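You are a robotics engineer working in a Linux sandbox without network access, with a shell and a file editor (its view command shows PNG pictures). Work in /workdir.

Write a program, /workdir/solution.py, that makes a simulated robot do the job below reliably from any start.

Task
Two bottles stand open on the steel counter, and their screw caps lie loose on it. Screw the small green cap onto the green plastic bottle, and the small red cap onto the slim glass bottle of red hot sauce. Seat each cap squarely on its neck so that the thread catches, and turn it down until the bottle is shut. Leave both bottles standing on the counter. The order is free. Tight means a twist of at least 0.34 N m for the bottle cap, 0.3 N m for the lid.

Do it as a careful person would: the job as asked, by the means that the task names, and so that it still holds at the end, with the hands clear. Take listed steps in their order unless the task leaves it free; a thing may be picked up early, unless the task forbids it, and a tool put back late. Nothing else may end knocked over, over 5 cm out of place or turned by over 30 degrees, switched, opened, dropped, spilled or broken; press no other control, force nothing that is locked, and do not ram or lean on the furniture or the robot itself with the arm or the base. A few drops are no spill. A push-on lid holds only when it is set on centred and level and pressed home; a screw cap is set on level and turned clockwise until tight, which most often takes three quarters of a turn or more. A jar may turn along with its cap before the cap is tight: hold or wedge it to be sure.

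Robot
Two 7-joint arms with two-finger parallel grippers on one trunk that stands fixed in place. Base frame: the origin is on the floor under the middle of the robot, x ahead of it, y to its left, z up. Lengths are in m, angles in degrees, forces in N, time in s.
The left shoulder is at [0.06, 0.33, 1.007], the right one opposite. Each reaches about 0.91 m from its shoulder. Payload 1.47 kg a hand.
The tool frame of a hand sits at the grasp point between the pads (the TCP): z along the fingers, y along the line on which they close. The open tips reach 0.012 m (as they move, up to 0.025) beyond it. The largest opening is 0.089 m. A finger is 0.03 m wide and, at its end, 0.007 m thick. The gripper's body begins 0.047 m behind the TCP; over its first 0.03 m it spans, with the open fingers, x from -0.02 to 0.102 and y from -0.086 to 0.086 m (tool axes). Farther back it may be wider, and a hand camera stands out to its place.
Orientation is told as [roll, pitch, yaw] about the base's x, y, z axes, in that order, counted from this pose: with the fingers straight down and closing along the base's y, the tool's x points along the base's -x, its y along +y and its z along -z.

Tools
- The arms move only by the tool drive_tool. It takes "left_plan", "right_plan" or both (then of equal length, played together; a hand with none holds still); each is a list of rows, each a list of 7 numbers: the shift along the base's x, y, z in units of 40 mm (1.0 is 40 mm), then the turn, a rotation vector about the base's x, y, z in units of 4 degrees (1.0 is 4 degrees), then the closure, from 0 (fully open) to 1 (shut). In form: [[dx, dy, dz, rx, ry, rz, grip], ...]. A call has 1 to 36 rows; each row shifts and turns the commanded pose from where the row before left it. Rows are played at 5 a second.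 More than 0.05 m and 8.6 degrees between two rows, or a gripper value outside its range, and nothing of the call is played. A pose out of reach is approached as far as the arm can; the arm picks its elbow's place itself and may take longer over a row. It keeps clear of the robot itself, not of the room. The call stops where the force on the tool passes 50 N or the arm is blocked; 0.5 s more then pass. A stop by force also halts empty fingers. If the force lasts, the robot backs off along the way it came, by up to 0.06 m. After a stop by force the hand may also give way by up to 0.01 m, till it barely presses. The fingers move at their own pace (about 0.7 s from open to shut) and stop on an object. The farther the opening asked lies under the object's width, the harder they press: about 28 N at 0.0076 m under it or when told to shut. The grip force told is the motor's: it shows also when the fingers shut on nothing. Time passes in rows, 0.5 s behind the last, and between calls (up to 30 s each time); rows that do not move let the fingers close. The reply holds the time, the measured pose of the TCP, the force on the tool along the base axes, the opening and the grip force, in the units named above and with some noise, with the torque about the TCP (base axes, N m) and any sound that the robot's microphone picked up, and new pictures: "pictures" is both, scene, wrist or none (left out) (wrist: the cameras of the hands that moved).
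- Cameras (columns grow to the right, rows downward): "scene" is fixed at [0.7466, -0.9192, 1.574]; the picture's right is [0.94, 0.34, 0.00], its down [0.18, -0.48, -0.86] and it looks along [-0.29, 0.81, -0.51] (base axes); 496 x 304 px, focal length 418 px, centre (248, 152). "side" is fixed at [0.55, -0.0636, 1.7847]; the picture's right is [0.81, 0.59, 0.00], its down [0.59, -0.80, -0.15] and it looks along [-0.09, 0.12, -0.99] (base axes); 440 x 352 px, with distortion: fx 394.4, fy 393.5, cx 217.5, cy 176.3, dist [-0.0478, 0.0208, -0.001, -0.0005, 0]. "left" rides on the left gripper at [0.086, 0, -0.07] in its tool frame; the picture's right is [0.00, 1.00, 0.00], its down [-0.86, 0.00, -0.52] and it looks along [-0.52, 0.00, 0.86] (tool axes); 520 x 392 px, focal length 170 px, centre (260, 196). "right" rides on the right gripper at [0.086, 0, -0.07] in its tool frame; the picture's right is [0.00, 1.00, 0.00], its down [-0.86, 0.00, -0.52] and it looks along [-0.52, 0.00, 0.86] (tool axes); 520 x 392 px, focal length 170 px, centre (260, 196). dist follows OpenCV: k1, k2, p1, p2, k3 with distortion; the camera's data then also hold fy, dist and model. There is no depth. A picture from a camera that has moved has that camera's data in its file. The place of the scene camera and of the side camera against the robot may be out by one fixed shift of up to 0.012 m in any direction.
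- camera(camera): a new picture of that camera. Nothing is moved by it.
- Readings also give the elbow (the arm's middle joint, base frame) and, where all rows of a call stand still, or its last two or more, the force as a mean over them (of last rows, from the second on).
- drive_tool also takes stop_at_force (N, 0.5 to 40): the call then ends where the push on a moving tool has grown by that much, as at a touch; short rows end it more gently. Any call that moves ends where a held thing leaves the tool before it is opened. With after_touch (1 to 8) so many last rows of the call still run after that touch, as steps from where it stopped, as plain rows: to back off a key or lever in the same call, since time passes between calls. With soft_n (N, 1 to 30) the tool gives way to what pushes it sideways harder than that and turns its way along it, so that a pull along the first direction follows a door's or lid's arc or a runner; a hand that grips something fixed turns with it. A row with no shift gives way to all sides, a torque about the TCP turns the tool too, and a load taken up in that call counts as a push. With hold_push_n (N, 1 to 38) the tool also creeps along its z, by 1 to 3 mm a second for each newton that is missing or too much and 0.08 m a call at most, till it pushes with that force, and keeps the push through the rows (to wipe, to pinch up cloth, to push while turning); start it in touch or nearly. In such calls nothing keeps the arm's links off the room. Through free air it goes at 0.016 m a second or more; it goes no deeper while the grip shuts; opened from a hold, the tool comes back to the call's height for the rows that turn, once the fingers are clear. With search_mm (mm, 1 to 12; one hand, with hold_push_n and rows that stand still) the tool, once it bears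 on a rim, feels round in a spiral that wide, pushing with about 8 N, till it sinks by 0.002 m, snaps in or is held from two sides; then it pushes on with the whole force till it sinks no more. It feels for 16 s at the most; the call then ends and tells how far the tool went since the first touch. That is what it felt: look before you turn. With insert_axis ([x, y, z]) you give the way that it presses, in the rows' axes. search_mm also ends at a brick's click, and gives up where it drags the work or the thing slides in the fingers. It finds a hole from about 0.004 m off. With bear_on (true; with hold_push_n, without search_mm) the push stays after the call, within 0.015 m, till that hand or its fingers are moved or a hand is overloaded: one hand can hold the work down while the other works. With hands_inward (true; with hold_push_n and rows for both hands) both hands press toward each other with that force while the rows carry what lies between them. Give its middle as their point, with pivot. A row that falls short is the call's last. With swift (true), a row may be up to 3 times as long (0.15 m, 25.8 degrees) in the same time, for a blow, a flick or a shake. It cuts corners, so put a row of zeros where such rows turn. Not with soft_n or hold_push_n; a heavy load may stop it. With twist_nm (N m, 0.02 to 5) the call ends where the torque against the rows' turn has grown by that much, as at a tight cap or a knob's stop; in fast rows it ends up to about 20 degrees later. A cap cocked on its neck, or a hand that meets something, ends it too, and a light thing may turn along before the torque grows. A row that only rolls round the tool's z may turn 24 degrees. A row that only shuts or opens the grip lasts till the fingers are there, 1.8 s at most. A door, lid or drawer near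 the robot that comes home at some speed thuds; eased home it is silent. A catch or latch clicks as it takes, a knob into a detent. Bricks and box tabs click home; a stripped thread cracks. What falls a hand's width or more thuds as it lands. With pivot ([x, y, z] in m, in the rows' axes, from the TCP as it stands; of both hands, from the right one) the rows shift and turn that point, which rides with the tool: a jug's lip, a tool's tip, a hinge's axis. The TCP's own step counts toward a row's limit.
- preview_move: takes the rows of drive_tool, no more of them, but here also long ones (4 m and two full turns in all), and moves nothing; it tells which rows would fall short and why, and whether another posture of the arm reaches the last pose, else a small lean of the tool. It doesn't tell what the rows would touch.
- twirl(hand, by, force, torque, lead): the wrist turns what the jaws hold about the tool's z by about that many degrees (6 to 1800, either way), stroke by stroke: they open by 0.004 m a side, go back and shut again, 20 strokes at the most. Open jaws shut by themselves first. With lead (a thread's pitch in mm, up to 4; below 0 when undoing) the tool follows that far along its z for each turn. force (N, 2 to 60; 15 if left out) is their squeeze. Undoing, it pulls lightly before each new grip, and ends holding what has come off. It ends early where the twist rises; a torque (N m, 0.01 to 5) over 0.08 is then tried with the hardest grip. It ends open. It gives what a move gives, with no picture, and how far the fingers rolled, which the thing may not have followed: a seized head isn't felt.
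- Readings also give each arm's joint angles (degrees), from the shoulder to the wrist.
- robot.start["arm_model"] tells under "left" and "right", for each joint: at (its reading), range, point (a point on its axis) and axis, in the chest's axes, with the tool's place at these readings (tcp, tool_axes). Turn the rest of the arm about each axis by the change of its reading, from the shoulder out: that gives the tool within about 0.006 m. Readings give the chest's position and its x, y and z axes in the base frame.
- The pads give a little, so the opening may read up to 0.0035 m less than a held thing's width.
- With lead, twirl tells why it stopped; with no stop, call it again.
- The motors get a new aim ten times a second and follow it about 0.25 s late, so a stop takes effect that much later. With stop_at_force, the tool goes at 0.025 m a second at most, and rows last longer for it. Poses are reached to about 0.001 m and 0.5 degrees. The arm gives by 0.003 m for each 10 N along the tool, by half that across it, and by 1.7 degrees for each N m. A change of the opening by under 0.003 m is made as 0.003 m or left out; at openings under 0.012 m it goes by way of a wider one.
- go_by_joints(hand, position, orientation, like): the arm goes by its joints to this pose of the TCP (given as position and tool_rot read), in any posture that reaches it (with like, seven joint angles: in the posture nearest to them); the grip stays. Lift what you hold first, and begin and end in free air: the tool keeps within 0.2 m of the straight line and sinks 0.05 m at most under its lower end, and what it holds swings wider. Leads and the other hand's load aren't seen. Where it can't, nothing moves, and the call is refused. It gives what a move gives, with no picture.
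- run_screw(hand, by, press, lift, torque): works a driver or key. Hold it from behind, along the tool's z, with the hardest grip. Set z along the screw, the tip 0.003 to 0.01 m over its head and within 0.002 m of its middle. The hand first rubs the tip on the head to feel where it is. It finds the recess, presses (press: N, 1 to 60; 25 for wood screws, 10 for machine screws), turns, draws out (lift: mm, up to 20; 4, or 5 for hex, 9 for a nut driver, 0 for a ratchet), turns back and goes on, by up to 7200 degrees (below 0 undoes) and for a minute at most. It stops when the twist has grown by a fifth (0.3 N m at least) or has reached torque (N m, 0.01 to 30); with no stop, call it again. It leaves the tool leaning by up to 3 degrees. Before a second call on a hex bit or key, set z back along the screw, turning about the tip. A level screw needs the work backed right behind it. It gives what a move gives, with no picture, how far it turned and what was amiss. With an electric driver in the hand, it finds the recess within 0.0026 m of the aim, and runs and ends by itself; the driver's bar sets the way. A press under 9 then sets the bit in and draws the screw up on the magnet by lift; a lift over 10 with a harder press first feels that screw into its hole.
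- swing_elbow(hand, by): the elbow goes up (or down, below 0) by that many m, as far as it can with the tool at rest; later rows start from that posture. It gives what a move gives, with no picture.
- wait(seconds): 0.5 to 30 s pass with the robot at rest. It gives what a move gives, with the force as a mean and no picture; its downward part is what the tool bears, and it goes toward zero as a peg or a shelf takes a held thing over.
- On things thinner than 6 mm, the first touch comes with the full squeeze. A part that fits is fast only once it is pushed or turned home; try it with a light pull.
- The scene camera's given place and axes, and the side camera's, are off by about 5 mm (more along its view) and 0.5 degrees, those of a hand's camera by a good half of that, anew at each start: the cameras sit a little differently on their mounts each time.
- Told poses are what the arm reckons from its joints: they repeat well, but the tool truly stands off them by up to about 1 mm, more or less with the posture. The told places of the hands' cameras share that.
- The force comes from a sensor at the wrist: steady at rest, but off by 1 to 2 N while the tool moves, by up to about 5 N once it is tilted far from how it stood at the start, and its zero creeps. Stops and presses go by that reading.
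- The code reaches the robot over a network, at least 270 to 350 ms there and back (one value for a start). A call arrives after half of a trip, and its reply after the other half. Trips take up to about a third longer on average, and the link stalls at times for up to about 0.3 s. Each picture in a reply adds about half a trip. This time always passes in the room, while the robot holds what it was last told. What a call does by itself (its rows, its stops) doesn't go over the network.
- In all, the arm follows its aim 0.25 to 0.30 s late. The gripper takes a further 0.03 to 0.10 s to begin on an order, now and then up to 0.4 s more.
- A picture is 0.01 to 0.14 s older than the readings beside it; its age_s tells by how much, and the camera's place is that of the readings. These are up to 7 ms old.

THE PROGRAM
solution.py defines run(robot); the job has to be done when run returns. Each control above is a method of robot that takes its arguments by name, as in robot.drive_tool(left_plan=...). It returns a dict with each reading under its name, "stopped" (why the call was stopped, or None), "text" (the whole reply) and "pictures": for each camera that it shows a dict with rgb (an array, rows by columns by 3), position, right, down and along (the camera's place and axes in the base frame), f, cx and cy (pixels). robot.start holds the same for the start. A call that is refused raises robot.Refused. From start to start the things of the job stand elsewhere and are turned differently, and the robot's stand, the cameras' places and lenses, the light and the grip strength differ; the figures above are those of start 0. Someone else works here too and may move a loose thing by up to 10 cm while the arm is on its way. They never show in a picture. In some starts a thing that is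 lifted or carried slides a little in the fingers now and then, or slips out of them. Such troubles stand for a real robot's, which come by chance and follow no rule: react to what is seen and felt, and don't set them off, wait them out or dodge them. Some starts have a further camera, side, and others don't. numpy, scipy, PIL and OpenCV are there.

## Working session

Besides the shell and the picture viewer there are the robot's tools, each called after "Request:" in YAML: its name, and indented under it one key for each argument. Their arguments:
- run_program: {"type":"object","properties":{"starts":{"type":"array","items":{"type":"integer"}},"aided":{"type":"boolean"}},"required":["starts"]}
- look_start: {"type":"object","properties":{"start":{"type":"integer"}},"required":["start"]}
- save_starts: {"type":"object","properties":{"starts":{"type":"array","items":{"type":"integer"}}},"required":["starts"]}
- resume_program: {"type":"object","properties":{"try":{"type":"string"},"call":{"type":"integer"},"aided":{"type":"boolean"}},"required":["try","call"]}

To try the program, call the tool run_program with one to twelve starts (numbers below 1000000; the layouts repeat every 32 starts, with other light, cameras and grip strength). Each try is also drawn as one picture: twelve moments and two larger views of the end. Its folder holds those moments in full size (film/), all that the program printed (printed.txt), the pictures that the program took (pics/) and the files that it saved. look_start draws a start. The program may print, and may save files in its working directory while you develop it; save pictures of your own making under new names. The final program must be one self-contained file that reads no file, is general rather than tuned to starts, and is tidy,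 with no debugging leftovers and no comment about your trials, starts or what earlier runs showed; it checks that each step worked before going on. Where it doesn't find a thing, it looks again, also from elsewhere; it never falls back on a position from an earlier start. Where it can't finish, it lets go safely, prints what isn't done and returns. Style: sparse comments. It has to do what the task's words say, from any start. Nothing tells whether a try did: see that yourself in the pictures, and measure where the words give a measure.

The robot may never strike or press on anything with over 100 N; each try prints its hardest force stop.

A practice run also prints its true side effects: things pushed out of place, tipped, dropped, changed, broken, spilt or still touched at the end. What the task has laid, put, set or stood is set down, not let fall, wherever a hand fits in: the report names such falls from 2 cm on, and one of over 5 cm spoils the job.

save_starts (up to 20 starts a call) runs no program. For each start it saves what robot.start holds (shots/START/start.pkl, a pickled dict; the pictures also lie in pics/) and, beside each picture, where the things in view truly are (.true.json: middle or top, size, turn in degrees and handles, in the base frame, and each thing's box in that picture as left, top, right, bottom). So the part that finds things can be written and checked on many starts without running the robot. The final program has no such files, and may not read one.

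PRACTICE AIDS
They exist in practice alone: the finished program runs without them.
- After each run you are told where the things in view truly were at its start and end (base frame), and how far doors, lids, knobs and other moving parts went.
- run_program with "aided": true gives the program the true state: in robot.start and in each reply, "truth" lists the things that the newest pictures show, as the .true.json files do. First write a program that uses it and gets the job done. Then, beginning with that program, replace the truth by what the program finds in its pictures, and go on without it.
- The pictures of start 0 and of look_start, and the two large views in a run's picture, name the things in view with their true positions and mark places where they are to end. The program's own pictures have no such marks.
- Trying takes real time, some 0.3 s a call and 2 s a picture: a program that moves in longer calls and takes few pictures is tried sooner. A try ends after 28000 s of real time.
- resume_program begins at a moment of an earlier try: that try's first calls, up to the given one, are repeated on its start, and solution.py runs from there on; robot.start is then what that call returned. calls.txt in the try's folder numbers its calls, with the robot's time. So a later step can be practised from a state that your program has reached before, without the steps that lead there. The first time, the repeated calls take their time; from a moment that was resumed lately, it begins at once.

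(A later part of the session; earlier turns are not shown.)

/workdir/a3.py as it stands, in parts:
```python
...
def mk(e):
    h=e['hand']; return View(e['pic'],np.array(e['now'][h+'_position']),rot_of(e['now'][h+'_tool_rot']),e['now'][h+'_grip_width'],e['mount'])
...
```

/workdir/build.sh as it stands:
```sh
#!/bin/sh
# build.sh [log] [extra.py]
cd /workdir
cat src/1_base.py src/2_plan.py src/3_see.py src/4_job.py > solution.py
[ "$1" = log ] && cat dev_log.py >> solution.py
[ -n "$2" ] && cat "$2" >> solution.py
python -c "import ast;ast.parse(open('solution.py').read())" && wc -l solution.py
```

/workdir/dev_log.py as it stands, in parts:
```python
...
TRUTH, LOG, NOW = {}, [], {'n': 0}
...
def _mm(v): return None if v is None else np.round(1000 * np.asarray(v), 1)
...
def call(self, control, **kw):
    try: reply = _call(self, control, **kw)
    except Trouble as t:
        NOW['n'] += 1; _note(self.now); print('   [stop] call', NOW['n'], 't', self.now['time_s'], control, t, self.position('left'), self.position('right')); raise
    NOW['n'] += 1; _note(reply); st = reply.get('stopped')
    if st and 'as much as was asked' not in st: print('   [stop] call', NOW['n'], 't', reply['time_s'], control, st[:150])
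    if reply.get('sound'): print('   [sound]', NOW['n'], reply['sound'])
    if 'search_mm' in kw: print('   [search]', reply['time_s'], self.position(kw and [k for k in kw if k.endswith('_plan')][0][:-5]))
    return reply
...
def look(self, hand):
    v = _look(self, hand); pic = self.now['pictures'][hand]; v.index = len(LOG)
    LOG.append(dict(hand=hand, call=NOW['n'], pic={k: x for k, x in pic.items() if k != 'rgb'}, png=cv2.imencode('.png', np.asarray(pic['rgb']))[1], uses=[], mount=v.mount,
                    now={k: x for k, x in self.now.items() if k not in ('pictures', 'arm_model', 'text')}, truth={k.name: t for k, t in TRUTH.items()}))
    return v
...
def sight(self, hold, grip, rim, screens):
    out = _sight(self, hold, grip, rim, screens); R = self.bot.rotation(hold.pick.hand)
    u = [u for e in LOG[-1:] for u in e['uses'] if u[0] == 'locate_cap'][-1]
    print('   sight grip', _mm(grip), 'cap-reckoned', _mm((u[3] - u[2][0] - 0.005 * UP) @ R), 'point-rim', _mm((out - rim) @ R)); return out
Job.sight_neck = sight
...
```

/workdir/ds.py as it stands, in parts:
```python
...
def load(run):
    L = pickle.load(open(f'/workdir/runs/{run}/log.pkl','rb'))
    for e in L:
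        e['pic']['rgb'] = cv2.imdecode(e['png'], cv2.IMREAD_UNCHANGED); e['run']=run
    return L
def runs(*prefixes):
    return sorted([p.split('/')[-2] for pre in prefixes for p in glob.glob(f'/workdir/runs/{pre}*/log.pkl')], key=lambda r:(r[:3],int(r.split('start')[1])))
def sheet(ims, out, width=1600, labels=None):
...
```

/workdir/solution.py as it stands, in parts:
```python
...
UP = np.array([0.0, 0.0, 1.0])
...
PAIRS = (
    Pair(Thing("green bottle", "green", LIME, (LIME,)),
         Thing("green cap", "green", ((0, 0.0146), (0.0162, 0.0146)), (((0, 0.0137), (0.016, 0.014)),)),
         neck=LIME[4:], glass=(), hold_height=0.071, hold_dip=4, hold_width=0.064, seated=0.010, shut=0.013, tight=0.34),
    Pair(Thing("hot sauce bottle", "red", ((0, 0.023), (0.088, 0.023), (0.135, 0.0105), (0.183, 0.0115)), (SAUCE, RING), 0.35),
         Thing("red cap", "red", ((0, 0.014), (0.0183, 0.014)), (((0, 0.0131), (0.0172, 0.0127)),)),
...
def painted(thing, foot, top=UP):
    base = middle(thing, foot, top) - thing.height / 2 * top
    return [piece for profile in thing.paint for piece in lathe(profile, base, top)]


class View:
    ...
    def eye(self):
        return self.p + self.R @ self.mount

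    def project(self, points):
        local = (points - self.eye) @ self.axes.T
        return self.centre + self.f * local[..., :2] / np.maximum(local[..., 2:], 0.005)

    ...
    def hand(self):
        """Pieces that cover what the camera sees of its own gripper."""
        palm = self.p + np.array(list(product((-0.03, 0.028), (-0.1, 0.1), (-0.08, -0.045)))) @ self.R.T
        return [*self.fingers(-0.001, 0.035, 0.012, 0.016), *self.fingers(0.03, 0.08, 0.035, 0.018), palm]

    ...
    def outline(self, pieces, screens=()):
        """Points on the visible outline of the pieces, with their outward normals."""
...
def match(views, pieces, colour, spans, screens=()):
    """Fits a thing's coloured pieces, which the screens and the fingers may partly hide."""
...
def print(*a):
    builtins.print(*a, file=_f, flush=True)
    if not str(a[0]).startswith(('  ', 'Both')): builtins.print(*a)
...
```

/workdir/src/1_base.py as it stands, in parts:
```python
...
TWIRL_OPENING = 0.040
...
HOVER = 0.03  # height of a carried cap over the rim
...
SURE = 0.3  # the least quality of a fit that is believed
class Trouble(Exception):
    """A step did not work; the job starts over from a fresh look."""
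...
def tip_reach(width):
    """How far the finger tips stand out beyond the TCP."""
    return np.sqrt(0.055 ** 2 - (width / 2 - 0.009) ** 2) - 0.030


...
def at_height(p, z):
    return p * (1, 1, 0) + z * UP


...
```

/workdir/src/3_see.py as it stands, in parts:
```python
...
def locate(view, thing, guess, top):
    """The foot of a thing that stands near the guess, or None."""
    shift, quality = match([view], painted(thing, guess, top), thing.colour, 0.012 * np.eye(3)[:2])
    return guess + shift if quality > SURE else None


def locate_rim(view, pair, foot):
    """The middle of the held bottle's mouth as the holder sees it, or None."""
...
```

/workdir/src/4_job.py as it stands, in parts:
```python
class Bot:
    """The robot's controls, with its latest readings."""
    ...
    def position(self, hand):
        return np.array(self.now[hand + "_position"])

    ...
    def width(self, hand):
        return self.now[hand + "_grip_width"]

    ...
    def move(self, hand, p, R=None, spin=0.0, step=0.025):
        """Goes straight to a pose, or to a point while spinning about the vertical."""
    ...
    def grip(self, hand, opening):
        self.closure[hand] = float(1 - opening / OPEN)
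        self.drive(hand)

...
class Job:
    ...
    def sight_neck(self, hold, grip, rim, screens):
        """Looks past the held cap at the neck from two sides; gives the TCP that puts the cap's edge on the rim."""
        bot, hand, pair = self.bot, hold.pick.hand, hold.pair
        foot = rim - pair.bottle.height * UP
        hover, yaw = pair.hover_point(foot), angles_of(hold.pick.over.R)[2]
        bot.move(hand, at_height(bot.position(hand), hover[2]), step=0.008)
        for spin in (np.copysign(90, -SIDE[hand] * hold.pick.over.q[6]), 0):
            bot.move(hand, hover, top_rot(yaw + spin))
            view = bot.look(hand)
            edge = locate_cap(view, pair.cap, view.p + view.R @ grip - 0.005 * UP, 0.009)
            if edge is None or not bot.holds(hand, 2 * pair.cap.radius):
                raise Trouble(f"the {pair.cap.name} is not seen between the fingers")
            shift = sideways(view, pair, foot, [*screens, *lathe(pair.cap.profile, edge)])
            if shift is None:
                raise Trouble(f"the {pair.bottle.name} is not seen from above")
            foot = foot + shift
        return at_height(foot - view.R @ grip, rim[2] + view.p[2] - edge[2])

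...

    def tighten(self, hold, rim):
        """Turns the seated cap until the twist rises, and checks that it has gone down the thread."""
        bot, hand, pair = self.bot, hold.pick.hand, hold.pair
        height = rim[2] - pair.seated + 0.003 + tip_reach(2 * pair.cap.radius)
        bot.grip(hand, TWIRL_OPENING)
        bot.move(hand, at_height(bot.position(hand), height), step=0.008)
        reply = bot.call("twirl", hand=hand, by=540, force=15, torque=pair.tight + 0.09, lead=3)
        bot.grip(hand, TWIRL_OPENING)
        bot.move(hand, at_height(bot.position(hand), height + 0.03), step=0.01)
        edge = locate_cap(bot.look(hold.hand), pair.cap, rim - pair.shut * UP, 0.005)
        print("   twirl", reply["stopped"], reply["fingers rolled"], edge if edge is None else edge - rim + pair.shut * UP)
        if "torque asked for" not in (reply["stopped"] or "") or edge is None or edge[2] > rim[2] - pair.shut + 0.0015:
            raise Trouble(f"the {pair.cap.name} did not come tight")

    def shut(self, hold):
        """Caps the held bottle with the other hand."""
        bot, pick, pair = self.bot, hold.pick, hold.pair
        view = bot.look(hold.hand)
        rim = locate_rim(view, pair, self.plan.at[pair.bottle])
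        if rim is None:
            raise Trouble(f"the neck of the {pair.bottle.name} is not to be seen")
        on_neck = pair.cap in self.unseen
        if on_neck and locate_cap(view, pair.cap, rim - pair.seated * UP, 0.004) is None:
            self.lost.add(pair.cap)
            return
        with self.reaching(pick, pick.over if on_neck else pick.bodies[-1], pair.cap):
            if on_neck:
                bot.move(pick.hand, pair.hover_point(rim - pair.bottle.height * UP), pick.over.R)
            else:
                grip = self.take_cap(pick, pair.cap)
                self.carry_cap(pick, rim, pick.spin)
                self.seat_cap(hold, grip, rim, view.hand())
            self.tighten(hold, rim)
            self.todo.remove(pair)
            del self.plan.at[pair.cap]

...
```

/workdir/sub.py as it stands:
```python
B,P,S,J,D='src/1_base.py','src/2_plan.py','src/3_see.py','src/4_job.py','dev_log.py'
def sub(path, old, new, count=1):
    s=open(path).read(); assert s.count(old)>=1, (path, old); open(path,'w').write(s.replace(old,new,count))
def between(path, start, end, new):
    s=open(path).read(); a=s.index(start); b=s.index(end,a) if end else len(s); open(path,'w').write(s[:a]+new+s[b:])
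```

```bash
cd /workdir; cp -r src bak/v3; for s in 25 27 28 29 30 31 32 33 34 35 36 37; do echo == $s; awk '/sight grip/{s=$0} /settle/{t=$0; getline; print s, t, $0} /twirl \S+ \S+ at|Looking|stop\]|search\]/{print}' runs/028_start$s/dev.txt | sed 's/  */ /g; s/the twist at the wrist rose to the torque asked for/T/; s/sight grip//' | grep -v "stop.*twirl" | cut -c1-200; done
```

```text
== 25
  [-0.1 -0. 24.9] cap-reckoned [-0. 0.3 -0.2] point-rim [ -2.9 0.8 -24.7] settle 1 [ 0.2 0. -1. ] lower 63 right 20.0 went 13.1 True
 twirl T 254.0 [-0.0002 0.0008 0.0003]
  [-0.6 -0. 24.8] cap-reckoned [-0. -1.1 -0.9] point-rim [ 0.1 -0.8 -23.9] settle 1 [-0.2 -0.2 1.1] lower 131 left 21.5 went 4.7 True
  [-0.6 -0. 24.8] cap-reckoned [ 0. -1. -1.1] point-rim [ 0.1 -0.6 -23.7] settle 2 [-0.2 0.1 0.4] lower 141 left 21.5 went 15.6 True
 twirl T 252.0 [ 0.0001 -0.0004 -0. ]
== 27
  [-0.7 0. 25.9] cap-reckoned [ 0. -0. -0.8] point-rim [ 1.6 -0.4 -25.1] settle 7 [-0.2 -0.8 -0.3] lower 69 left 21.5 went 3.0 True
  [-0.7 0. 25.9] cap-reckoned [ 0. 0.3 -0.8] point-rim [ 1.2 -0.2 -25.1] settle 2 [-0.4 0.1 -0. ] lower 79 left 21.5 went 3.4 True
  [-0.7 0. 25.9] cap-reckoned [ 0. 0.1 -0.9] point-rim [ 1.4 -0.6 -25. ] settle 7 [ 0.6 -0.3 0. ] lower 94 left 21.5 went 15.0 True
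 twirl T 268.0 [0.0002 0.0006 0.0001]
  [-0.5 -0. 25.2] cap-reckoned [-0. 0.3 0.2] point-rim [ -0.3 1.7 -25.4] settle 6 [-0.3 0.2 0.6] lower 185 right 20.0 went 15.5 True
 twirl T 250.0 [-0.0001 -0.0008 0. ]
== 28
  [-0.4 -0. 25.5] cap-reckoned [0. 0.5 0.9] point-rim [ 0.1 1.9 -26.4] settle 7 [ 0.1 0.6 -0. ] lower 61 right 20.0 went 15.3 True
 twirl T 257.0 [ 0.0001 -0.0006 -0.0002]
  [ 0.2 -0. 25.2] cap-reckoned [ 0. 0.8 -1. ] point-rim [ -1.9 -0.2 -24.2] settle 7 [0.3 0.4 0.3] lower 132 left 21.5 went 16.0 True
 twirl T 241.0 [-0. -0.0004 -0. ]
== 29
  [ 0. -0. 24.8] cap-reckoned [-0. 0.3 -2.2] point-rim [ 1. 0.1 -22.6] settle 1 [-0. 0.2 -0.3] lower 63 left 21.5 went 2.4 True
  [ 0. -0. 24.8] cap-reckoned [-0. -0.1 -2.6] point-rim [ 0.8 0.3 -22.2] settle 7 [0.3 0.8 0.2] lower 78 left 21.5 went 14.2 True
 twirl T 247.0 [-0.0001 -0.001 -0.0001]
  [ 0.4 0. 25. ] cap-reckoned [-0. -0.4 -2.3] point-rim [ -0.7 -0.8 -22.7] settle 3 [0.1 0.3 0.1] lower 149 right 20.0 went 14.3 True
 twirl T 249.0 [-0.0008 0.0006 -0.0004]
== 30
  [ 0.3 0. 25.1] cap-reckoned [-0. 0.2 -0.3] point-rim [ -1. -1. -24.8] settle 2 [ 0.1 -0.3 0.3] lower 56 left 21.5 went 16.5 True
 twirl T 243.0 [0. 0. 0.]
  [-0.3 -0. 25.3] cap-reckoned [-0. 0.8 0.6] point-rim [ 0.6 1.1 -25.9] settle 1 [-0.2 0.1 -0.1] lower 120 right 20.0 went 14.2 True
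 twirl T 260.0 [ 0.0002 0.0003 -0.0003]
== 31
Looking again: the red cap is not seen between the fingers.
  [ 0.2 0. 25.8] cap-reckoned [-0. 0.1 -0.5] point-rim [ -1. -0.4 -25.3] settle 7 [ 0.4 -0.9 0.2] lower 126 left 21.5 went 16.5 True
 twirl T 242.0 [-0.0001 0.0008 0.0004]
  [ 0.2 -0. 25.4] cap-reckoned [ 0. -0.2 0.8] point-rim [ -1.6 1.7 -26.2] settle 5 [ 0.3 -0.2 -0.1] lower 194 right 20.0 went 15.0 True
 twirl T 263.0 [0. 0. 0.0004]
== 32
  [-0.1 0. 24.9] cap-reckoned [-0. 0.1 0.3] point-rim [ -0.8 -0.2 -25.2] settle 7 [-0.1 -0.8 -0.6] lower 61 right 20.0 went 14.2 True
 twirl T 258.0 [-0. -0. -0.0002]
  [ 0.3 0. 24.9] cap-reckoned [-0. 0.3 -0.2] point-rim [ -0.3 0.4 -24.7] settle 1 [ 0.1 -0.2 0.3] lower 125 left 21.5 went 16.8 True
 twirl T 251.0 [-0.0001 0.0006 -0.0001]
== 33
  [-0.4 0. 25.3] cap-reckoned [-0. -0.1 0.7] point-rim [ -0. 1.1 -26. ] settle 1 [ 0. -0.2 0.9] lower 55 right 20.0 went 15.0 True
 twirl T 244.0 [0. 0. 0.0002]
  [-0.3 0. 25.2] cap-reckoned [ 0. 0.3 -0.6] point-rim [ 0. 0.9 -24.6] settle 7 [-0.1 -0.9 0.3] lower 125 left 21.5 went 16.3 True
 twirl T 257.0 [ 0. 0. -0.0002]
== 34
  [ 0.1 -0. 25.3] cap-reckoned [ 0. 0.3 -0.1] point-rim [ -0.1 2.2 -25.2] settle 1 [-0.2 0.2 0.2] lower 55 right 20.0 went 14.7 True
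 twirl T 250.0 [ 0. 0. -0.0004]
  [-0.3 0. 25.3] cap-reckoned [ 0. -0.1 -3.3] point-rim [ 1. -0.2 -22. ] settle 7 [ 0.5 -0.7 0.1] lower 125 left 21.5 went 16.4 True
 twirl T 258.0 [ 0. -0.0002 0. ]
== 35
  [ 0.2 -0. 25.3] cap-reckoned [-0. 0.1 -0.9] point-rim [ 0.3 1.3 -24.4] settle 7 [-0.5 -0.3 0.6] lower 61 left 21.5 went 16.1 True
 twirl T 263.0 [-0.0002 -0.0001 -0.0002]
  [-0.4 -0. 25.1] cap-reckoned [ 0. -0.4 10.3] point-rim [ -1. -1.1 -35.4] settle 1 [ 0. -0.2 0.2] lower 117 right 20.0 went 14.7 True
 twirl T 247.0 [-0.0005 -0. 0.0002]
== 36
  [-1.1 0. 25.4] cap-reckoned [-0. 0.3 -0.7] point-rim [ 0.6 -0.1 -24.7] settle 1 [0.3 0. 0.6] lower 55 left 21.5 went 16.1 True
 twirl T 257.0 [ 0. 0. -0.0004]
Looking again: the hot sauce bottle is no longer where it was.
Looking again: the hot sauce bottle is no longer where it was.
  [ 0.5 0. 24.6] cap-reckoned [-0. -0.7 0.4] point-rim [ -1.3 -0.4 -25. ] settle 1 [-0.3 0.2 -0.1] lower 201 right 20.0 went 5.5 True
  [ 0.5 0. 24.6] cap-reckoned [-0. -0.5 0.2] point-rim [ -1.2 -0.1 -24.8] settle 1 [ 0.3 -0.3 -0.2] lower 210 right 20.0 went 14.7 True
 twirl T 261.0 [-0.0002 -0.0001 -0.0002]
== 37
  [-0.1 -0. 24.9] cap-reckoned [-0. 0.1 -0.4] point-rim [ 0.1 1.5 -24.5] settle 7 [ 0.7 -0.3 -0.6] lower 61 right 20.0 went 14.3 True
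 twirl T 258.0 [ 0. -0. -0.0004]
  [-0.6 -0. 25.1] cap-reckoned [ 0. 0.4 -1.5] point-rim [ 0.8 0.5 -23.6] settle 1 [0.4 0.1 0. ] lower 125 left 21.5 went 14.8 True
 twirl T 261.0 [0. 0. 0.]
```

```bash
cd /workdir; cut -c1-180 runs/028_start31/dev.txt | head -24; echo; cut -c1-180 runs/028_start36/dev.txt | sed -n 18,50p
```

```text
   view 3 call 12 search green bottle q 0.08 [-1.4 -0.   0.5]
   view 3 call 12 search hot sauce bottle q 0.57 [-1.2  0.8  0.5]
   view 3 call 12 search green cap q 0.26 [-0.3 -0.6  0.1]
   view 3 call 12 search red cap q 0.05 [-1.2  0.1  0.1]
  step 14 red cap right 10.0 [0. 0. 0.] lift 0.0 True
   view 4 call 17 locate hot sauce bottle q 0.53 [ 0.4  0.  -1.2]
   view 5 call 20 locate hot sauce bottle q 0.57 [ 0.5 -0.7  0.8]
   view 6 call 23 locate hot sauce bottle q 0.57 [ 0.5 -0.1  0.6]
   view 7 call 26 locate hot sauce bottle q 0.49 [0.5 0.  0.4]
   view 8 call 30 locate_rim hot sauce bottle q 0.80 [ 0.2 -0.3  1.1]
   view 9 call 35 locate red cap q 0.78 [ 0.1 -0.5 -0.1]
   view 10 call 38 locate red cap q 0.70 [ 0.5 -0.7 -0.1]
   lower 40 left 37.0 went 29.3 True
   view 11 call 42 locate red cap q 0.68 [ 0.6 -0.4 -0.1]
   view 12 call 50 locate_cap red cap q 0.25 None
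   lower 55 left 34.0 went 28.0 True
Looking again: the red cap is not seen between the fingers.
   view 16 call 75 search green bottle q 0.70 [-1.4 -0.1  0.5]
   view 16 call 75 search hot sauce bottle q 0.57 [-1.3  1.   0.5]
   view 16 call 75 search green cap q 0.26 [-0.4 -0.6  0.1]
   view 16 call 75 search red cap q 0.05 [-1.4 -0.3  0.1]
  step 77 red cap right 10.0 [0. 0. 0.] lift 0.0 True
   view 17 call 80 locate hot sauce bottle q 0.52 [ 0.4 -0.3 -1.3]
   view 18 call 83 locate hot sauce bottle q 0.58 [ 0.6 -0.8  1.2]

   view 13 sideways q 0.74 [ 0.   0.1 -0. ]
   sight grip [-1.1  0.  25.4] cap-reckoned [-0.   0.3 -0.7] point-rim [  0.6  -0.1 -24.7]
   settle 1 [0.3 0.  0.6]
   lower 55 left 21.5 went 16.1 True
   [stop] call 58 t 135.9 twirl the twist at the wrist rose to the torque asked for
   view 14 call 62 locate_cap red cap q 0.48 [-1.2  0.5  0.9]
   twirl the twist at the wrist rose to the torque asked for 257.0 [ 0.      0.     -0.0004]
  step 70 red cap right -15.0 [ 0.    -0.025  0.   ] lift 0.004 False
   view 15 call 73 locate hot sauce bottle q 0.50 [ 0.4  1.7 -1.1]
   view 16 call 76 locate hot sauce bottle q 0.49 [0.5 0.5 0.5]
   view 17 call 79 locate hot sauce bottle q 0.44 [ 0.5  0.5 -0.6]
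   view 18 call 82 locate hot sauce bottle q 0.30 None
Looking again: the hot sauce bottle is no longer where it was.
   view 22 call 98 search green bottle q 0.67 [-1.3 -0.1  0.5]
   view 22 call 98 search hot sauce bottle q 0.06 [-1.5  0.2  0.5]
   view 22 call 98 search green cap q 0.78 [-0.6  0.1  0.1]
  step 100 red cap right -15.0 [ 0.    -0.025  0.   ] lift 0.004 False
   view 23 call 103 locate hot sauce bottle q 0.51 [ 0.4  1.1 -1.2]
   view 24 call 106 locate hot sauce bottle q 0.50 [0.5 0.5 0.4]
   view 25 call 109 locate hot sauce bottle q 0.44 [ 0.5  0.2 -0.5]
   view 26 call 112 locate hot sauce bottle q 0.30 None
Looking again: the hot sauce bottle is no longer where it was.
   view 30 call 128 search green bottle q 0.66 [-1.2 -0.2  0.5]
   view 30 call 128 search hot sauce bottle q 0.07 [-1.2 -0.1  0.5]
   view 30 call 128 search green cap q 0.77 [-0.2 -0.   0.1]
  step 130 red cap right -15.0 [ 0.    -0.025  0.   ] lift 0.004 False
   view 31 call 133 locate hot sauce bottle q 0.50 [ 0.4  1.4 -1.2]
   view 32 call 136 locate hot sauce bottle q 0.50 [0.5 0.7 0.2]
   view 33 call 139 locate hot sauce bottle q 0.44 [ 0.5  0.2 -0.3]
   view 34 call 142 locate hot sauce bottle q 0.31 [ 0.5  0.6 -0.9]
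   lower 147 right 8.0 went 0.1 True
  step 152 green cap left -75.0 [-0.1  -0.05  0.  ] lift 0.004 True
   view 35 call 155 locate green bottle q 0.68 [ 0.5  0.5 -0.7]
```

```bash
cd /workdir; export OMP_NUM_THREADS=1; ./build.sh; cat > a11.py <<'EOF'
import ds
from solution import *
from a3 import mk
ims=[];lab=[]
for run,i in (('028_start31',12),('028_start31',25),('028_start36',18),('028_start36',17)):
    L=ds.load(run); e=L[i]; v=mk(e); u=e['uses'][0]
    th=[t for p in PAIRS for t in (p.cap,p.bottle) if t.name==u[1]][0]
    im=cv2.resize(e['pic']['rgb'],None,fx=2,fy=2,interpolation=cv2.INTER_CUBIC)
    pts,_=v.outline(painted(th,u[2][0]),v.hand())
    for p in v.project(pts): cv2.circle(im,(int((p[0]+.5)*2),int((p[1]+.5)*2)),1,(0,255,255),-1)
    ims.append(im[150:650,220:820]); lab.append(f'{run} {i} {u[0]}')
ds.sheet(ims,'v/a.png',1250,lab)
EOF
python a11.py
```

```text
1168 solution.py
```

View /workdir/v/a.png

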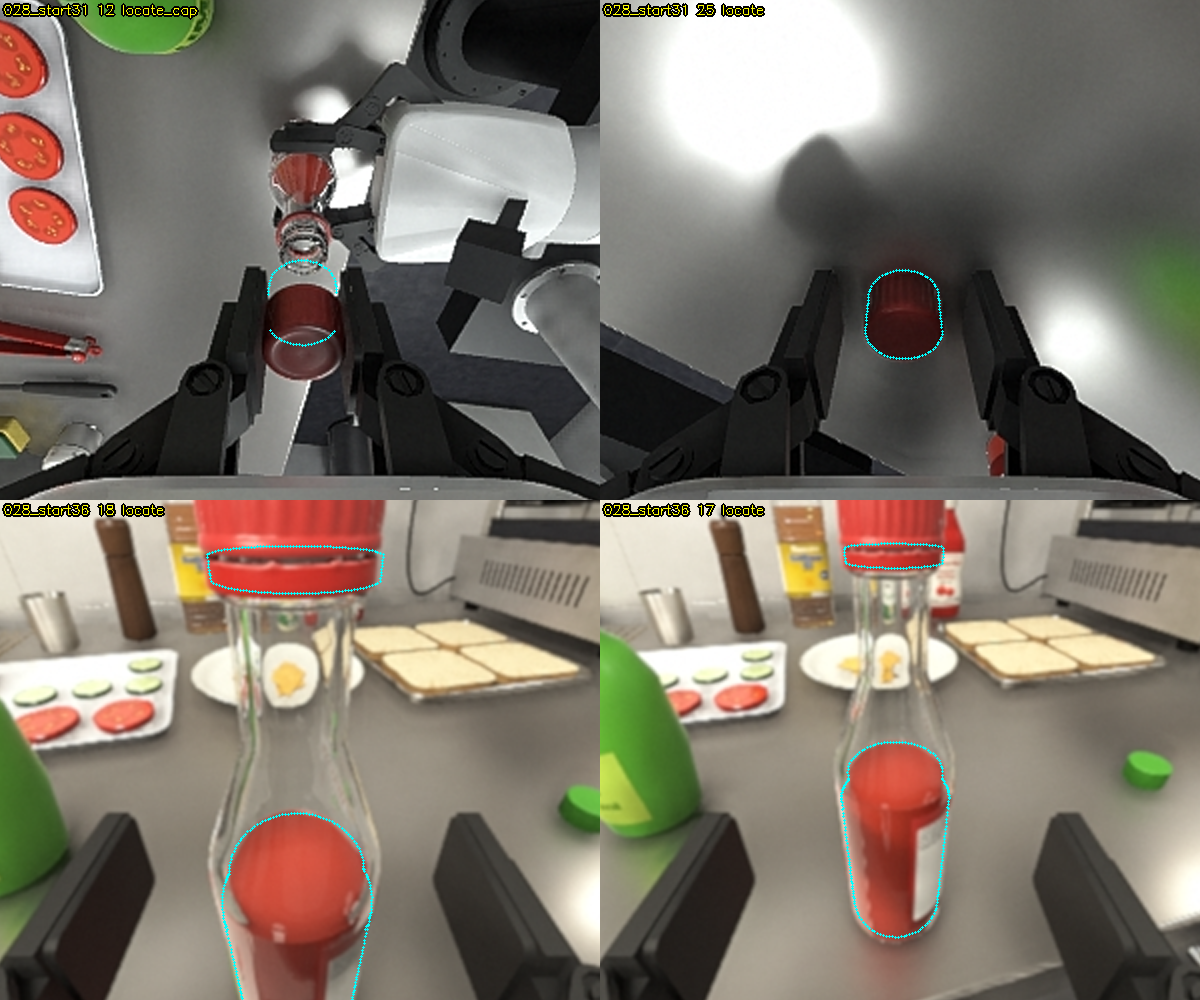

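```bash
cd /workdir; export OMP_NUM_THREADS=1; cat > a12.py <<'EOF'
import ds, collections
from solution import *
from a3 import mk
rng=np.random.default_rng(0); T=collections.defaultdict(list); F=collections.defaultdict(list); C=[]
for run in ds.runs('028'):
    L=ds.load(run)
    for i,e in enumerate(L):
        for u in e['uses']:
            th=[t for p in PAIRS for t in (p.cap,p.bottle) if t.name==u[1]][0]
            if u[0]=='locate':
                v=mk(e); g=u[2][0]
                T[th.name].append(match([v],painted(th,g),th.colour,0.012*np.eye(3)[:2])[1])
                for k in range(2):
                    a=rng.uniform(0,6.28); d=rng.uniform(0.015,0.1)
                    s,q=match([v],painted(th,g+d*np.array([np.cos(a),np.sin(a),0])),th.colour,0.012*np.eye(3)[:2])
                    if norm(s)<0.01: F[th.name].append((round(q,2),round(d,3)))
            if u[0]=='locate_cap' and e['now'][e['hand']+'_grip_width']<0.035:
                v=mk(e); g=u[2][0]+0.003*UP
                s,q=match([v],painted(th,g),th.colour,[0.005*v.R[:,1],0.012*UP])
                C.append((round(q,2),run[-2:],i,th.name[:3],round(1000*(s[2]-0.002),1),None if u[3] is None else round(1000*norm(g+s-u[3]),1)))
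for k in T: print(k,'true',np.sort(T[k])[:8].round(2),'false',sorted(F[k])[::-1][:8],len(F[k]))
print(sorted(C)[:6]); print(sorted(C,key=lambda c:-(9 if c[5] is None else c[5]))[:6])
EOF
python a12.py | sed 's/np.float64//g'
```

```text
green bottle true [0.61 0.62 0.63 0.64 0.64 0.65 0.65 0.65] false [((0.13), 0.099), ((0.12), 0.094), ((0.12), 0.048), ((0.08), 0.056), ((0.06), 0.079), ((0.06), 0.052), ((0.06), 0.043), ((0.05), 0.047)] 17
green cap true [0.51 0.53 0.57 0.58 0.6  0.61 0.63 0.63] false [((0.14), 0.062), ((0.11), 0.031), ((0.07), 0.045), ((0.04), 0.07), ((0.04), 0.067), ((0.03), 0.1), ((0.03), 0.081), ((0.03), 0.055)] 32
hot sauce bottle true [0.3  0.3  0.31 0.35 0.36 0.39 0.4  0.42] false [((0.32), 0.076), ((0.27), 0.041), ((0.26), 0.019), ((0.25), 0.054), ((0.25), 0.026), ((0.23), 0.051), ((0.17), 0.051), ((0.14), 0.025)] 58
red cap true [0.62 0.63 0.65 0.66 0.66 0.67 0.68 0.68] false [((0.26), 0.019), ((0.13), 0.055), ((0.11), 0.071), ((0.08), 0.03), ((0.07), 0.065), ((0.05), 0.038), ((0.04), 0.088), ((0.04), 0.065)] 42
[((0.47), '25', 27, 'red', (0.2), (0.4)), ((0.5), '36', 47, 'gre', (-0.2), (0.2)), ((0.51), '25', 25, 'red', (-0.2), (0.4)), ((0.51), '36', 45, 'gre', (-0.4), (0.3)), ((0.52), '25', 14, 'gre', (0.3), (0.2)), ((0.52), '28', 13, 'gre', (-0.8), (0.1))]
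[((0.72), '31', 12, 'red', (9.4), None), ((0.58), '25', 26, 'red', (1.5), (1.5)), ((0.57), '25', 28, 'red', (1.7), (1.0)), ((0.51), '25', 25, 'red', (-0.2), (0.4)), ((0.47), '25', 27, 'red', (0.2), (0.4)), ((0.61), '28', 25, 'red', (0.8), (0.4))]
```

```bash
cd /workdir; export OMP_NUM_THREADS=1; cat > /tmp/e.py <<'EOF'
import sys; sys.path.insert(0,'/workdir')
from sub import *
sub(S,'''    return guess + shift if quality > SURE else None


def locate_rim''','''    return guess + shift if quality > 0.6 * thing.plain else None


def locate_rim''')
sub(J,'view.p + view.R @ grip - 0.005 * UP, 0.009)','view.p + view.R @ grip - 0.002 * UP, 0.012)')
sub(D,'u[2][0] - 0.005 * UP','u[2][0] - 0.002 * UP')
EOF
python /tmp/e.py; cat > a13.py <<'EOF'
import ds, pickle, numpy as np
for run in ds.runs('013','017','019','020','027','028'):
    L=pickle.load(open(f'runs/{run}/log.pkl','rb')); first={}; out=[]
    for e in L:
        for k,t in e['truth'].items():
            c=np.array(t['centre'])
            if k in first and np.linalg.norm(c-first[k])>0.008 and abs(c[2]-first[k][2])<0.003:
                hands=[np.linalg.norm(np.array(e['now'][h+'_position'])-c) for h in ('left','right')]
                out.append((k,e['call'],(c-first[k]).round(3)[:2].tolist(),round(min(hands),2)))
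            first[k]=c
    out=[o for o in out if o[3]>0.05]
    if out: print(run,out)
EOF
python a13.py | sed 's/np.float64//g'; sed -n 1,200p runs/028_start25/calls.txt | grep -n twirl; cat runs/028_start25/printed.txt | tail -3; ls runs/028_start25
```

```text
013_start4 [('hot sauce bottle', 78, [0.001, -0.025], (0.32)), ('red cap', 78, [0.001, -0.025], (0.29))]
013_start8 [('green bottle', 73, [0.0, -0.177], (0.36)), ('green cap', 73, [0.0, -0.177], (0.32))]
017_start13 [('hot sauce bottle', 69, [0.001, 0.05], (0.54)), ('red cap', 69, [0.001, 0.05], (0.51))]
017_start15 [('green bottle', 76, [0.002, -0.225], (0.33)), ('green cap', 76, [0.002, -0.225], (0.3)), ('hot sauce bottle', 134, [0.049, -0.05], (0.32)), ('red cap', 134, [0.049, -0.05], (0.28))]
017_start16 [('red cap', 88, [-0.023, -0.12], (0.09))]
017_start19 [('green bottle', 76, [0.0, -0.15], (0.33)), ('green cap', 76, [0.0, -0.15], (0.29)), ('hot sauce bottle', 133, [0.0, 0.05], (0.33)), ('red cap', 133, [0.001, 0.05], (0.3))]
017_start20 [('green bottle', 76, [0.003, -0.226], (0.35)), ('green cap', 76, [0.003, -0.226], (0.31))]
017_start21 [('hot sauce bottle', 73, [0.098, -0.001], (0.24)), ('red cap', 73, [0.097, -0.001], (0.19))]
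017_start23 [('green bottle', 74, [0.001, -0.026], (0.33)), ('green cap', 74, [0.001, -0.026], (0.29))]
017_start24 [('green bottle', 81, [0.002, -0.074], (0.34)), ('green cap', 81, [0.002, -0.074], (0.3)), ('red cap', 121, [0.206, 0.126], (0.42))]
019_start0 [('hot sauce bottle', 153, [0.022, 0.074], (0.31)), ('red cap', 153, [0.022, 0.074], (0.25))]
020_start2 [('hot sauce bottle', 159, [-0.004, 0.048], (0.26)), ('red cap', 159, [-0.004, 0.048], (0.18))]
020_start4 [('hot sauce bottle', 113, [0.001, -0.025], (0.32)), ('red cap', 113, [0.001, -0.025], (0.29)), ('green bottle', 179, [0.099, 0.049], (0.32)), ('green cap', 179, [0.099, 0.049], (0.27))]
020_start5 [('red cap', 118, [-0.03, -0.037], (0.34))]
020_start7 [('green bottle', 319, [0.003, 0.051], (0.28)), ('green cap', 319, [0.003, 0.052], (0.23)), ('hot sauce bottle', 341, [0.038, -0.003], (0.41)), ('red cap', 341, [0.038, -0.003], (0.37))]
020_start8 [('green bottle', 93, [0.0, -0.176], (0.33)), ('green cap', 93, [0.0, -0.176], (0.29)), ('green bottle', 185, [0.002, 0.177], (0.35)), ('green cap', 185, [0.002, 0.177], (0.31))]
020_start10 [('hot sauce bottle', 145, [0.047, 0.0], (0.32)), ('red cap', 145, [0.046, 0.0], (0.28)), ('green bottle', 211, [0.002, -0.05], (0.51)), ('green cap', 211, [0.002, -0.05], (0.48))]
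020_start11 [('hot sauce bottle', 133, [-0.001, -0.05], (0.26)), ('red cap', 133, [-0.001, -0.05], (0.21)), ('green bottle', 200, [0.103, -0.1], (0.58)), ('green cap', 200, [0.103, -0.1], (0.55))]
020_start12 [('hot sauce bottle', 150, [0.0, -0.048], (0.29)), ('red cap', 150, [0.0, -0.048], (0.22))]
027_start26 [('green cap', 36, [-0.007, -0.079], (0.48)), ('green cap', 247, [-0.058, 0.042], (0.46)), ('red cap', 477, [0.022, -0.069], (0.34))]
027_start28 [('green cap', 408, [-0.059, -0.058], (0.47))]
028_start25 [('green bottle', 85, [0.028, 0.024], (0.27)), ('green cap', 85, [0.029, 0.024], (0.22)), ('hot sauce bottle', 163, [0.075, 0.075], (0.32)), ('red cap', 163, [0.075, 0.075], (0.26))]
028_start27 [('hot sauce bottle', 134, [-0.001, 0.024], (0.36)), ('red cap', 134, [-0.001, 0.024], (0.33)), ('green bottle', 207, [0.002, -0.2], (0.42)), ('green cap', 207, [0.002, -0.2], (0.39)), ('hot sauce bottle', 229, [0.026, -0.047], (0.39)), ('red cap', 229, [0.026, -0.047], (0.34))]
028_start28 [('hot sauce bottle', 154, [0.029, 0.078], (0.31)), ('red cap', 154, [0.028, 0.078], (0.24))]
028_start29 [('hot sauce bottle', 100, [0.001, 0.1], (0.22)), ('red cap', 100, [0.001, 0.1], (0.16)), ('green bottle', 171, [0.102, 0.073], (0.36)), ('green cap', 171, [0.102, 0.073], (0.31))]
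028_start30 [('green bottle', 142, [0.027, 0.101], (0.47)), ('green cap', 142, [0.027, 0.101], (0.43))]
028_start32 [('hot sauce bottle', 147, [0.025, 0.075], (0.31)), ('red cap', 147, [0.025, 0.075], (0.25))]
028_start34 [('hot sauce bottle', 147, [0.003, 0.05], (0.26)), ('red cap', 147, [0.003, 0.05], (0.18))]
028_start36 [('hot sauce bottle', 155, [0.0, -0.025], (0.33)), ('red cap', 155, [0.0, -0.025], (0.29)), ('green bottle', 232, [0.101, 0.052], (0.32)), ('green cap', 232, [0.101, 0.052], (0.27))]
028_start37 [('hot sauce bottle', 147, [0.021, 0.076], (0.33)), ('red cap', 147, [0.021, 0.076], (0.28))]
66:66 149.8 s twirl
144:144 305.8 s twirl
calls.txt
dev.txt
film
film.png
log.pkl
pics
printed.txt
solution.py
```

```bash
cd /workdir; cat > /tmp/e.py <<'EOF'
import sys; sys.path.insert(0,'/workdir')
from sub import *
between(J,'    def tighten(self','    def shut(self','''    def twirl(self, hold, rim, way):
        """Turns the cap on the neck down (1) or up (-1); tells whether the twist rose as at a tight cap."""
        bot, hand, pair = self.bot, hold.pick.hand, hold.pair
        bot.grip(hand, TWIRL_OPENING)
        bot.move(hand, at_height(bot.position(hand), rim[2] - pair.seated + 0.003 + tip_reach(2 * pair.cap.radius)), step=0.008)
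        torque = pair.tight + 0.09 if way > 0 else 1.0
        stopped = bot.call("twirl", hand=hand, by=720 * way, force=15, torque=torque, lead=3 * way)["stopped"]
        return "torque asked for" in (stopped or "")

    def tighten(self, hold, rim):
        """Turns the seated cap tight; one that has not gone down the thread by then is taken off again."""
        bot, hand, pair = self.bot, hold.pick.hand, hold.pair
        tight = self.twirl(hold, rim, 1) or self.twirl(hold, rim, 1)
        bot.grip(hand, TWIRL_OPENING)
        bot.move(hand, bot.position(hand) + HOVER * UP, step=0.01)
        edge = locate_cap(bot.look(hold.hand), pair.cap, rim - pair.shut * UP, 0.005)
        if edge is None or edge[2] > rim[2] - pair.shut + 0.0015:
            self.twirl(hold, rim, -1)
            raise Trouble(f"the {pair.cap.name} did not go down the thread")
        if not tight:
            raise Trouble(f"the {pair.cap.name} did not come tight")

''')
sub(D,"    if reply.get('sound')","    if control == 'twirl': print('   twirl', kw['by'], st, reply.get('fingers rolled'), 'w', self.width(kw['hand']), 'z', self.position(kw['hand'])[2], {k.name: (t['centre'][2], t.get('tilt')) for k, t in TRUTH.items() if 'cap' in k.name})\n    if reply.get('sound')")
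sub(D,"if st and 'as much as was asked' not in st:","if st and 'as much as was asked' not in st and control != 'twirl':")
EOF
python /tmp/e.py; cat > x6.py <<'EOF'
_take, _lc, _c2 = Job.take_cap, locate_cap, Bot.call
def take(self, pick, cap):
    if ('T', cap) not in NOW:
        T = NOW['T', cap] = (0, 7, 11, 15, 22, -9)[(int(abs(self.bot.robot.start['left_position'][0]) * 1e4) + (cap is PAIRS[0].cap)) % 6]
        print('  tilt', cap.name, T); pick = replace(pick, tilt=T)
    return _take(self, pick, cap)
def locate_cap(view, cap, guess, play):
    out = _lc(view, cap, guess, play)
    if play == 0.005:
        print('  after', None if out is None else _mm(out - guess))
        if cap is PAIRS[0].cap and 'forced' not in NOW: NOW['forced'] = 1; return None
    return out
def c2(self, control, **kw):
    r = _c2(self, control, **kw)
    if control == 'twirl': print('   text', r['text'][:1500].replace('\n', ' | '))
    return r
Job.take_cap, Bot.call = take, c2
ROUNDS = 4
EOF
./build.sh log x6.py
```

```text
1275 solution.py
```

Request:
run_program:
  starts: [32,34,35,37,38]
  aided: true

```text
start 32: the program ran to its end; ended at 711 s after 327 calls; force stops 0; side effects: none; picture: runs/029_start32/film.png
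truly, at the start (base frame, m): lime juice bottle middle [0.559, -0.075, 0.871], turned -28.0 degrees; hot sauce bottle middle [0.599, 0.156, 0.891], turned -52.0 degrees; bottle cap middle [0.53, -0.23, 0.808], turned 180.0 degrees; lid middle [0.53, 0.23, 0.809], turned 180.0 degrees
truly, at the end (base frame, m): lime juice bottle middle [0.559, -0.077, 0.871], turned -31.0 degrees; hot sauce bottle middle [0.599, 0.157, 0.891], turned -60.0 degrees
truly, parts that move: right counter drawer slides from 0 (shut) to 380 (open) mm: 0 at the start, 0 to 0 on the way, 0 at the end; dial turns from 0 (shut) to 355 (open) degrees: 0 at the start, 0 to 0 on the way, 0 at the end; left press dial turns from 0 (shut) to 240 (open) degrees: 0 at the start, 0 to 0 on the way, 0 at the end; left counter drawer slides from 0 (shut) to 380 (open) mm: 0 at the start, 0 to 0 on the way, 0 at the end
Looking again: the green cap did not go down the thread.
Looking again: the neck of the green bottle is not to be seen.
Looking again: the neck of the green bottle is not to be seen.

start 34: the program ran to its end; ended at 523 s after 234 calls; force stops 0; side effects: none; picture: runs/029_start34/film.png
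truly, at the start (base frame, m): lime juice bottle middle [0.5, -0.106, 0.871], turned -91.0 degrees; hot sauce bottle middle [0.472, 0.166, 0.891], turned -151.0 degrees; lid middle [0.53, 0.23, 0.809], turned -180.0 degrees; bottle cap middle [0.53, -0.23, 0.808], turned -180.0 degrees
truly, at the end (base frame, m): lime juice bottle middle [0.499, -0.106, 0.871], turned -93.0 degrees; hot sauce bottle middle [0.472, 0.167, 0.891], turned -159.0 degrees
truly, parts that move: right counter drawer slides from 0 (shut) to 380 (open) mm: 0 at the start, 0 to 0 on the way, 0 at the end; dial turns from 0 (shut) to 355 (open) degrees: 0 at the start, 0 to 0 on the way, 0 at the end; left press dial turns from 0 (shut) to 240 (open) degrees: 0 at the start, 0 to 0 on the way, 0 at the end; left press lid turns from 0 (shut) to 42 (open) degrees: 17.5 at the start, 17.5 to 17.5 on the way, 17.5 at the end; left counter drawer slides from 0 (shut) to 380 (open) mm: 0 at the start, 0 to 0 on the way, 0 at the end
Looking again: the green cap did not go down the thread.

start 35: the program ran to its end; ended at 378 s after 196 calls; force stops 0; side effects: none; picture: runs/029_start35/film.png
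truly, at the start (base frame, m): lime juice bottle middle [0.561, -0.007, 0.871], turned 9.0 degrees; hot sauce bottle middle [0.401, -0.089, 0.891], turned 86.0 degrees; lid middle [0.48, 0.23, 0.809], turned 180.0 degrees; bottle cap middle [0.48, -0.23, 0.808], turned 180.0 degrees
truly, at the end (base frame, m): lime juice bottle middle [0.561, -0.007, 0.871], turned 9.0 degrees; hot sauce bottle middle [0.401, -0.09, 0.891], turned 86.0 degrees
truly, parts that move: tomato ketchup bottle flip lid turns from 0 (shut) to 150 (open) degrees: -0 at the start, -0 to -0 on the way, -0 at the end; right counter drawer slides from 0 (shut) to 380 (open) mm: 0 at the start, 0 to 0 on the way, 0 at the end; left counter drawer slides from 0 (shut) to 380 (open) mm: 0 at the start, 0 to 0 on the way, 0 at the end; left press dial turns from 0 (shut) to 240 (open) degrees: 0 at the start, 0 to 0 on the way, 0 at the end
Looking again: what the hand held has slipped out.
Looking again: the red cap has turned over.
Looking again: what the hand held has slipped out.
Not done: the green cap is not screwed on; the red cap is not screwed on.

start 37: the program ran to its end; ended at 657 s after 314 calls; force stops 0; side effects: none; picture: runs/029_start37/film.png
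truly, at the start (base frame, m): lime juice bottle middle [0.533, -0.08, 0.871], turned -39.0 degrees; hot sauce bottle middle [0.631, 0.152, 0.891], turned 164.0 degrees; lid middle [0.53, 0.23, 0.809], turned 180.0 degrees; bottle cap middle [0.53, -0.23, 0.808], turned 180.0 degrees
truly, at the end (base frame, m): lime juice bottle middle [0.531, -0.081, 0.871], turned -51.0 degrees; hot sauce bottle middle [0.559, 0.028, 0.891], turned 165.0 degrees
truly, parts that move: right counter drawer slides from 0 (shut) to 380 (open) mm: 0 at the start, 0 to 0 on the way, 0 at the end; dial turns from 0 (shut) to 355 (open) degrees: 0 at the start, 0 to 0 on the way, 0 at the end; left press dial turns from 0 (shut) to 240 (open) degrees: 0 at the start, 0 to 0 on the way, 0 at the end; left counter drawer slides from 0 (shut) to 380 (open) mm: 0 at the start, 0 to 0 on the way, 0 at the end
Looking again: what the hand held has slipped out.
Looking again: the green cap did not go down the thread.
Looking again: what the hand held has slipped out.
Looking again: the red cap has turned over.
Not done: the red cap is not screwed on; the hot sauce bottle is not back in its place.

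start 38: the program ran to its end; ended at 552 s after 241 calls; force stops 0; side effects: none; picture: runs/029_start38/film.png
truly, at the start (base frame, m): lime juice bottle middle [0.567, -0.004, 0.871], turned -144.0 degrees; hot sauce bottle middle [0.421, -0.066, 0.891], turned 88.0 degrees; lid middle [0.48, 0.23, 0.809], turned 180.0 degrees; bottle cap middle [0.48, -0.23, 0.808], turned 180.0 degrees; slice of tomato middle [0.695, 0.09, 0.808], turned 180.0 degrees; slice of tomato middle [0.695, 0.16, 0.808], turned -140.0 degrees
truly, at the end (base frame, m): lime juice bottle middle [0.566, -0.004, 0.871], turned -137.0 degrees; hot sauce bottle middle [0.421, -0.065, 0.891], turned 94.0 degrees
truly, parts that move: right counter drawer slides from 0 (shut) to 380 (open) mm: 0 at the start, 0 to 0 on the way, 0 at the end; left counter drawer slides from 0 (shut) to 380 (open) mm: 0 at the start, 0 to 0 on the way, 0 at the end; dial turns from 0 (shut) to 355 (open) degrees: 0 at the start, 0 to 0 on the way, 0 at the end; left press lid turns from 0 (shut) to 42 (open) degrees: 17.5 at the start, 17.5 to 17.5 on the way, 17.5 at the end; left press dial turns from 0 (shut) to 240 (open) degrees: 0 at the start, 0 to 0 on the way, 0 at the end
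Looking again: the green cap did not go down the thread.
```

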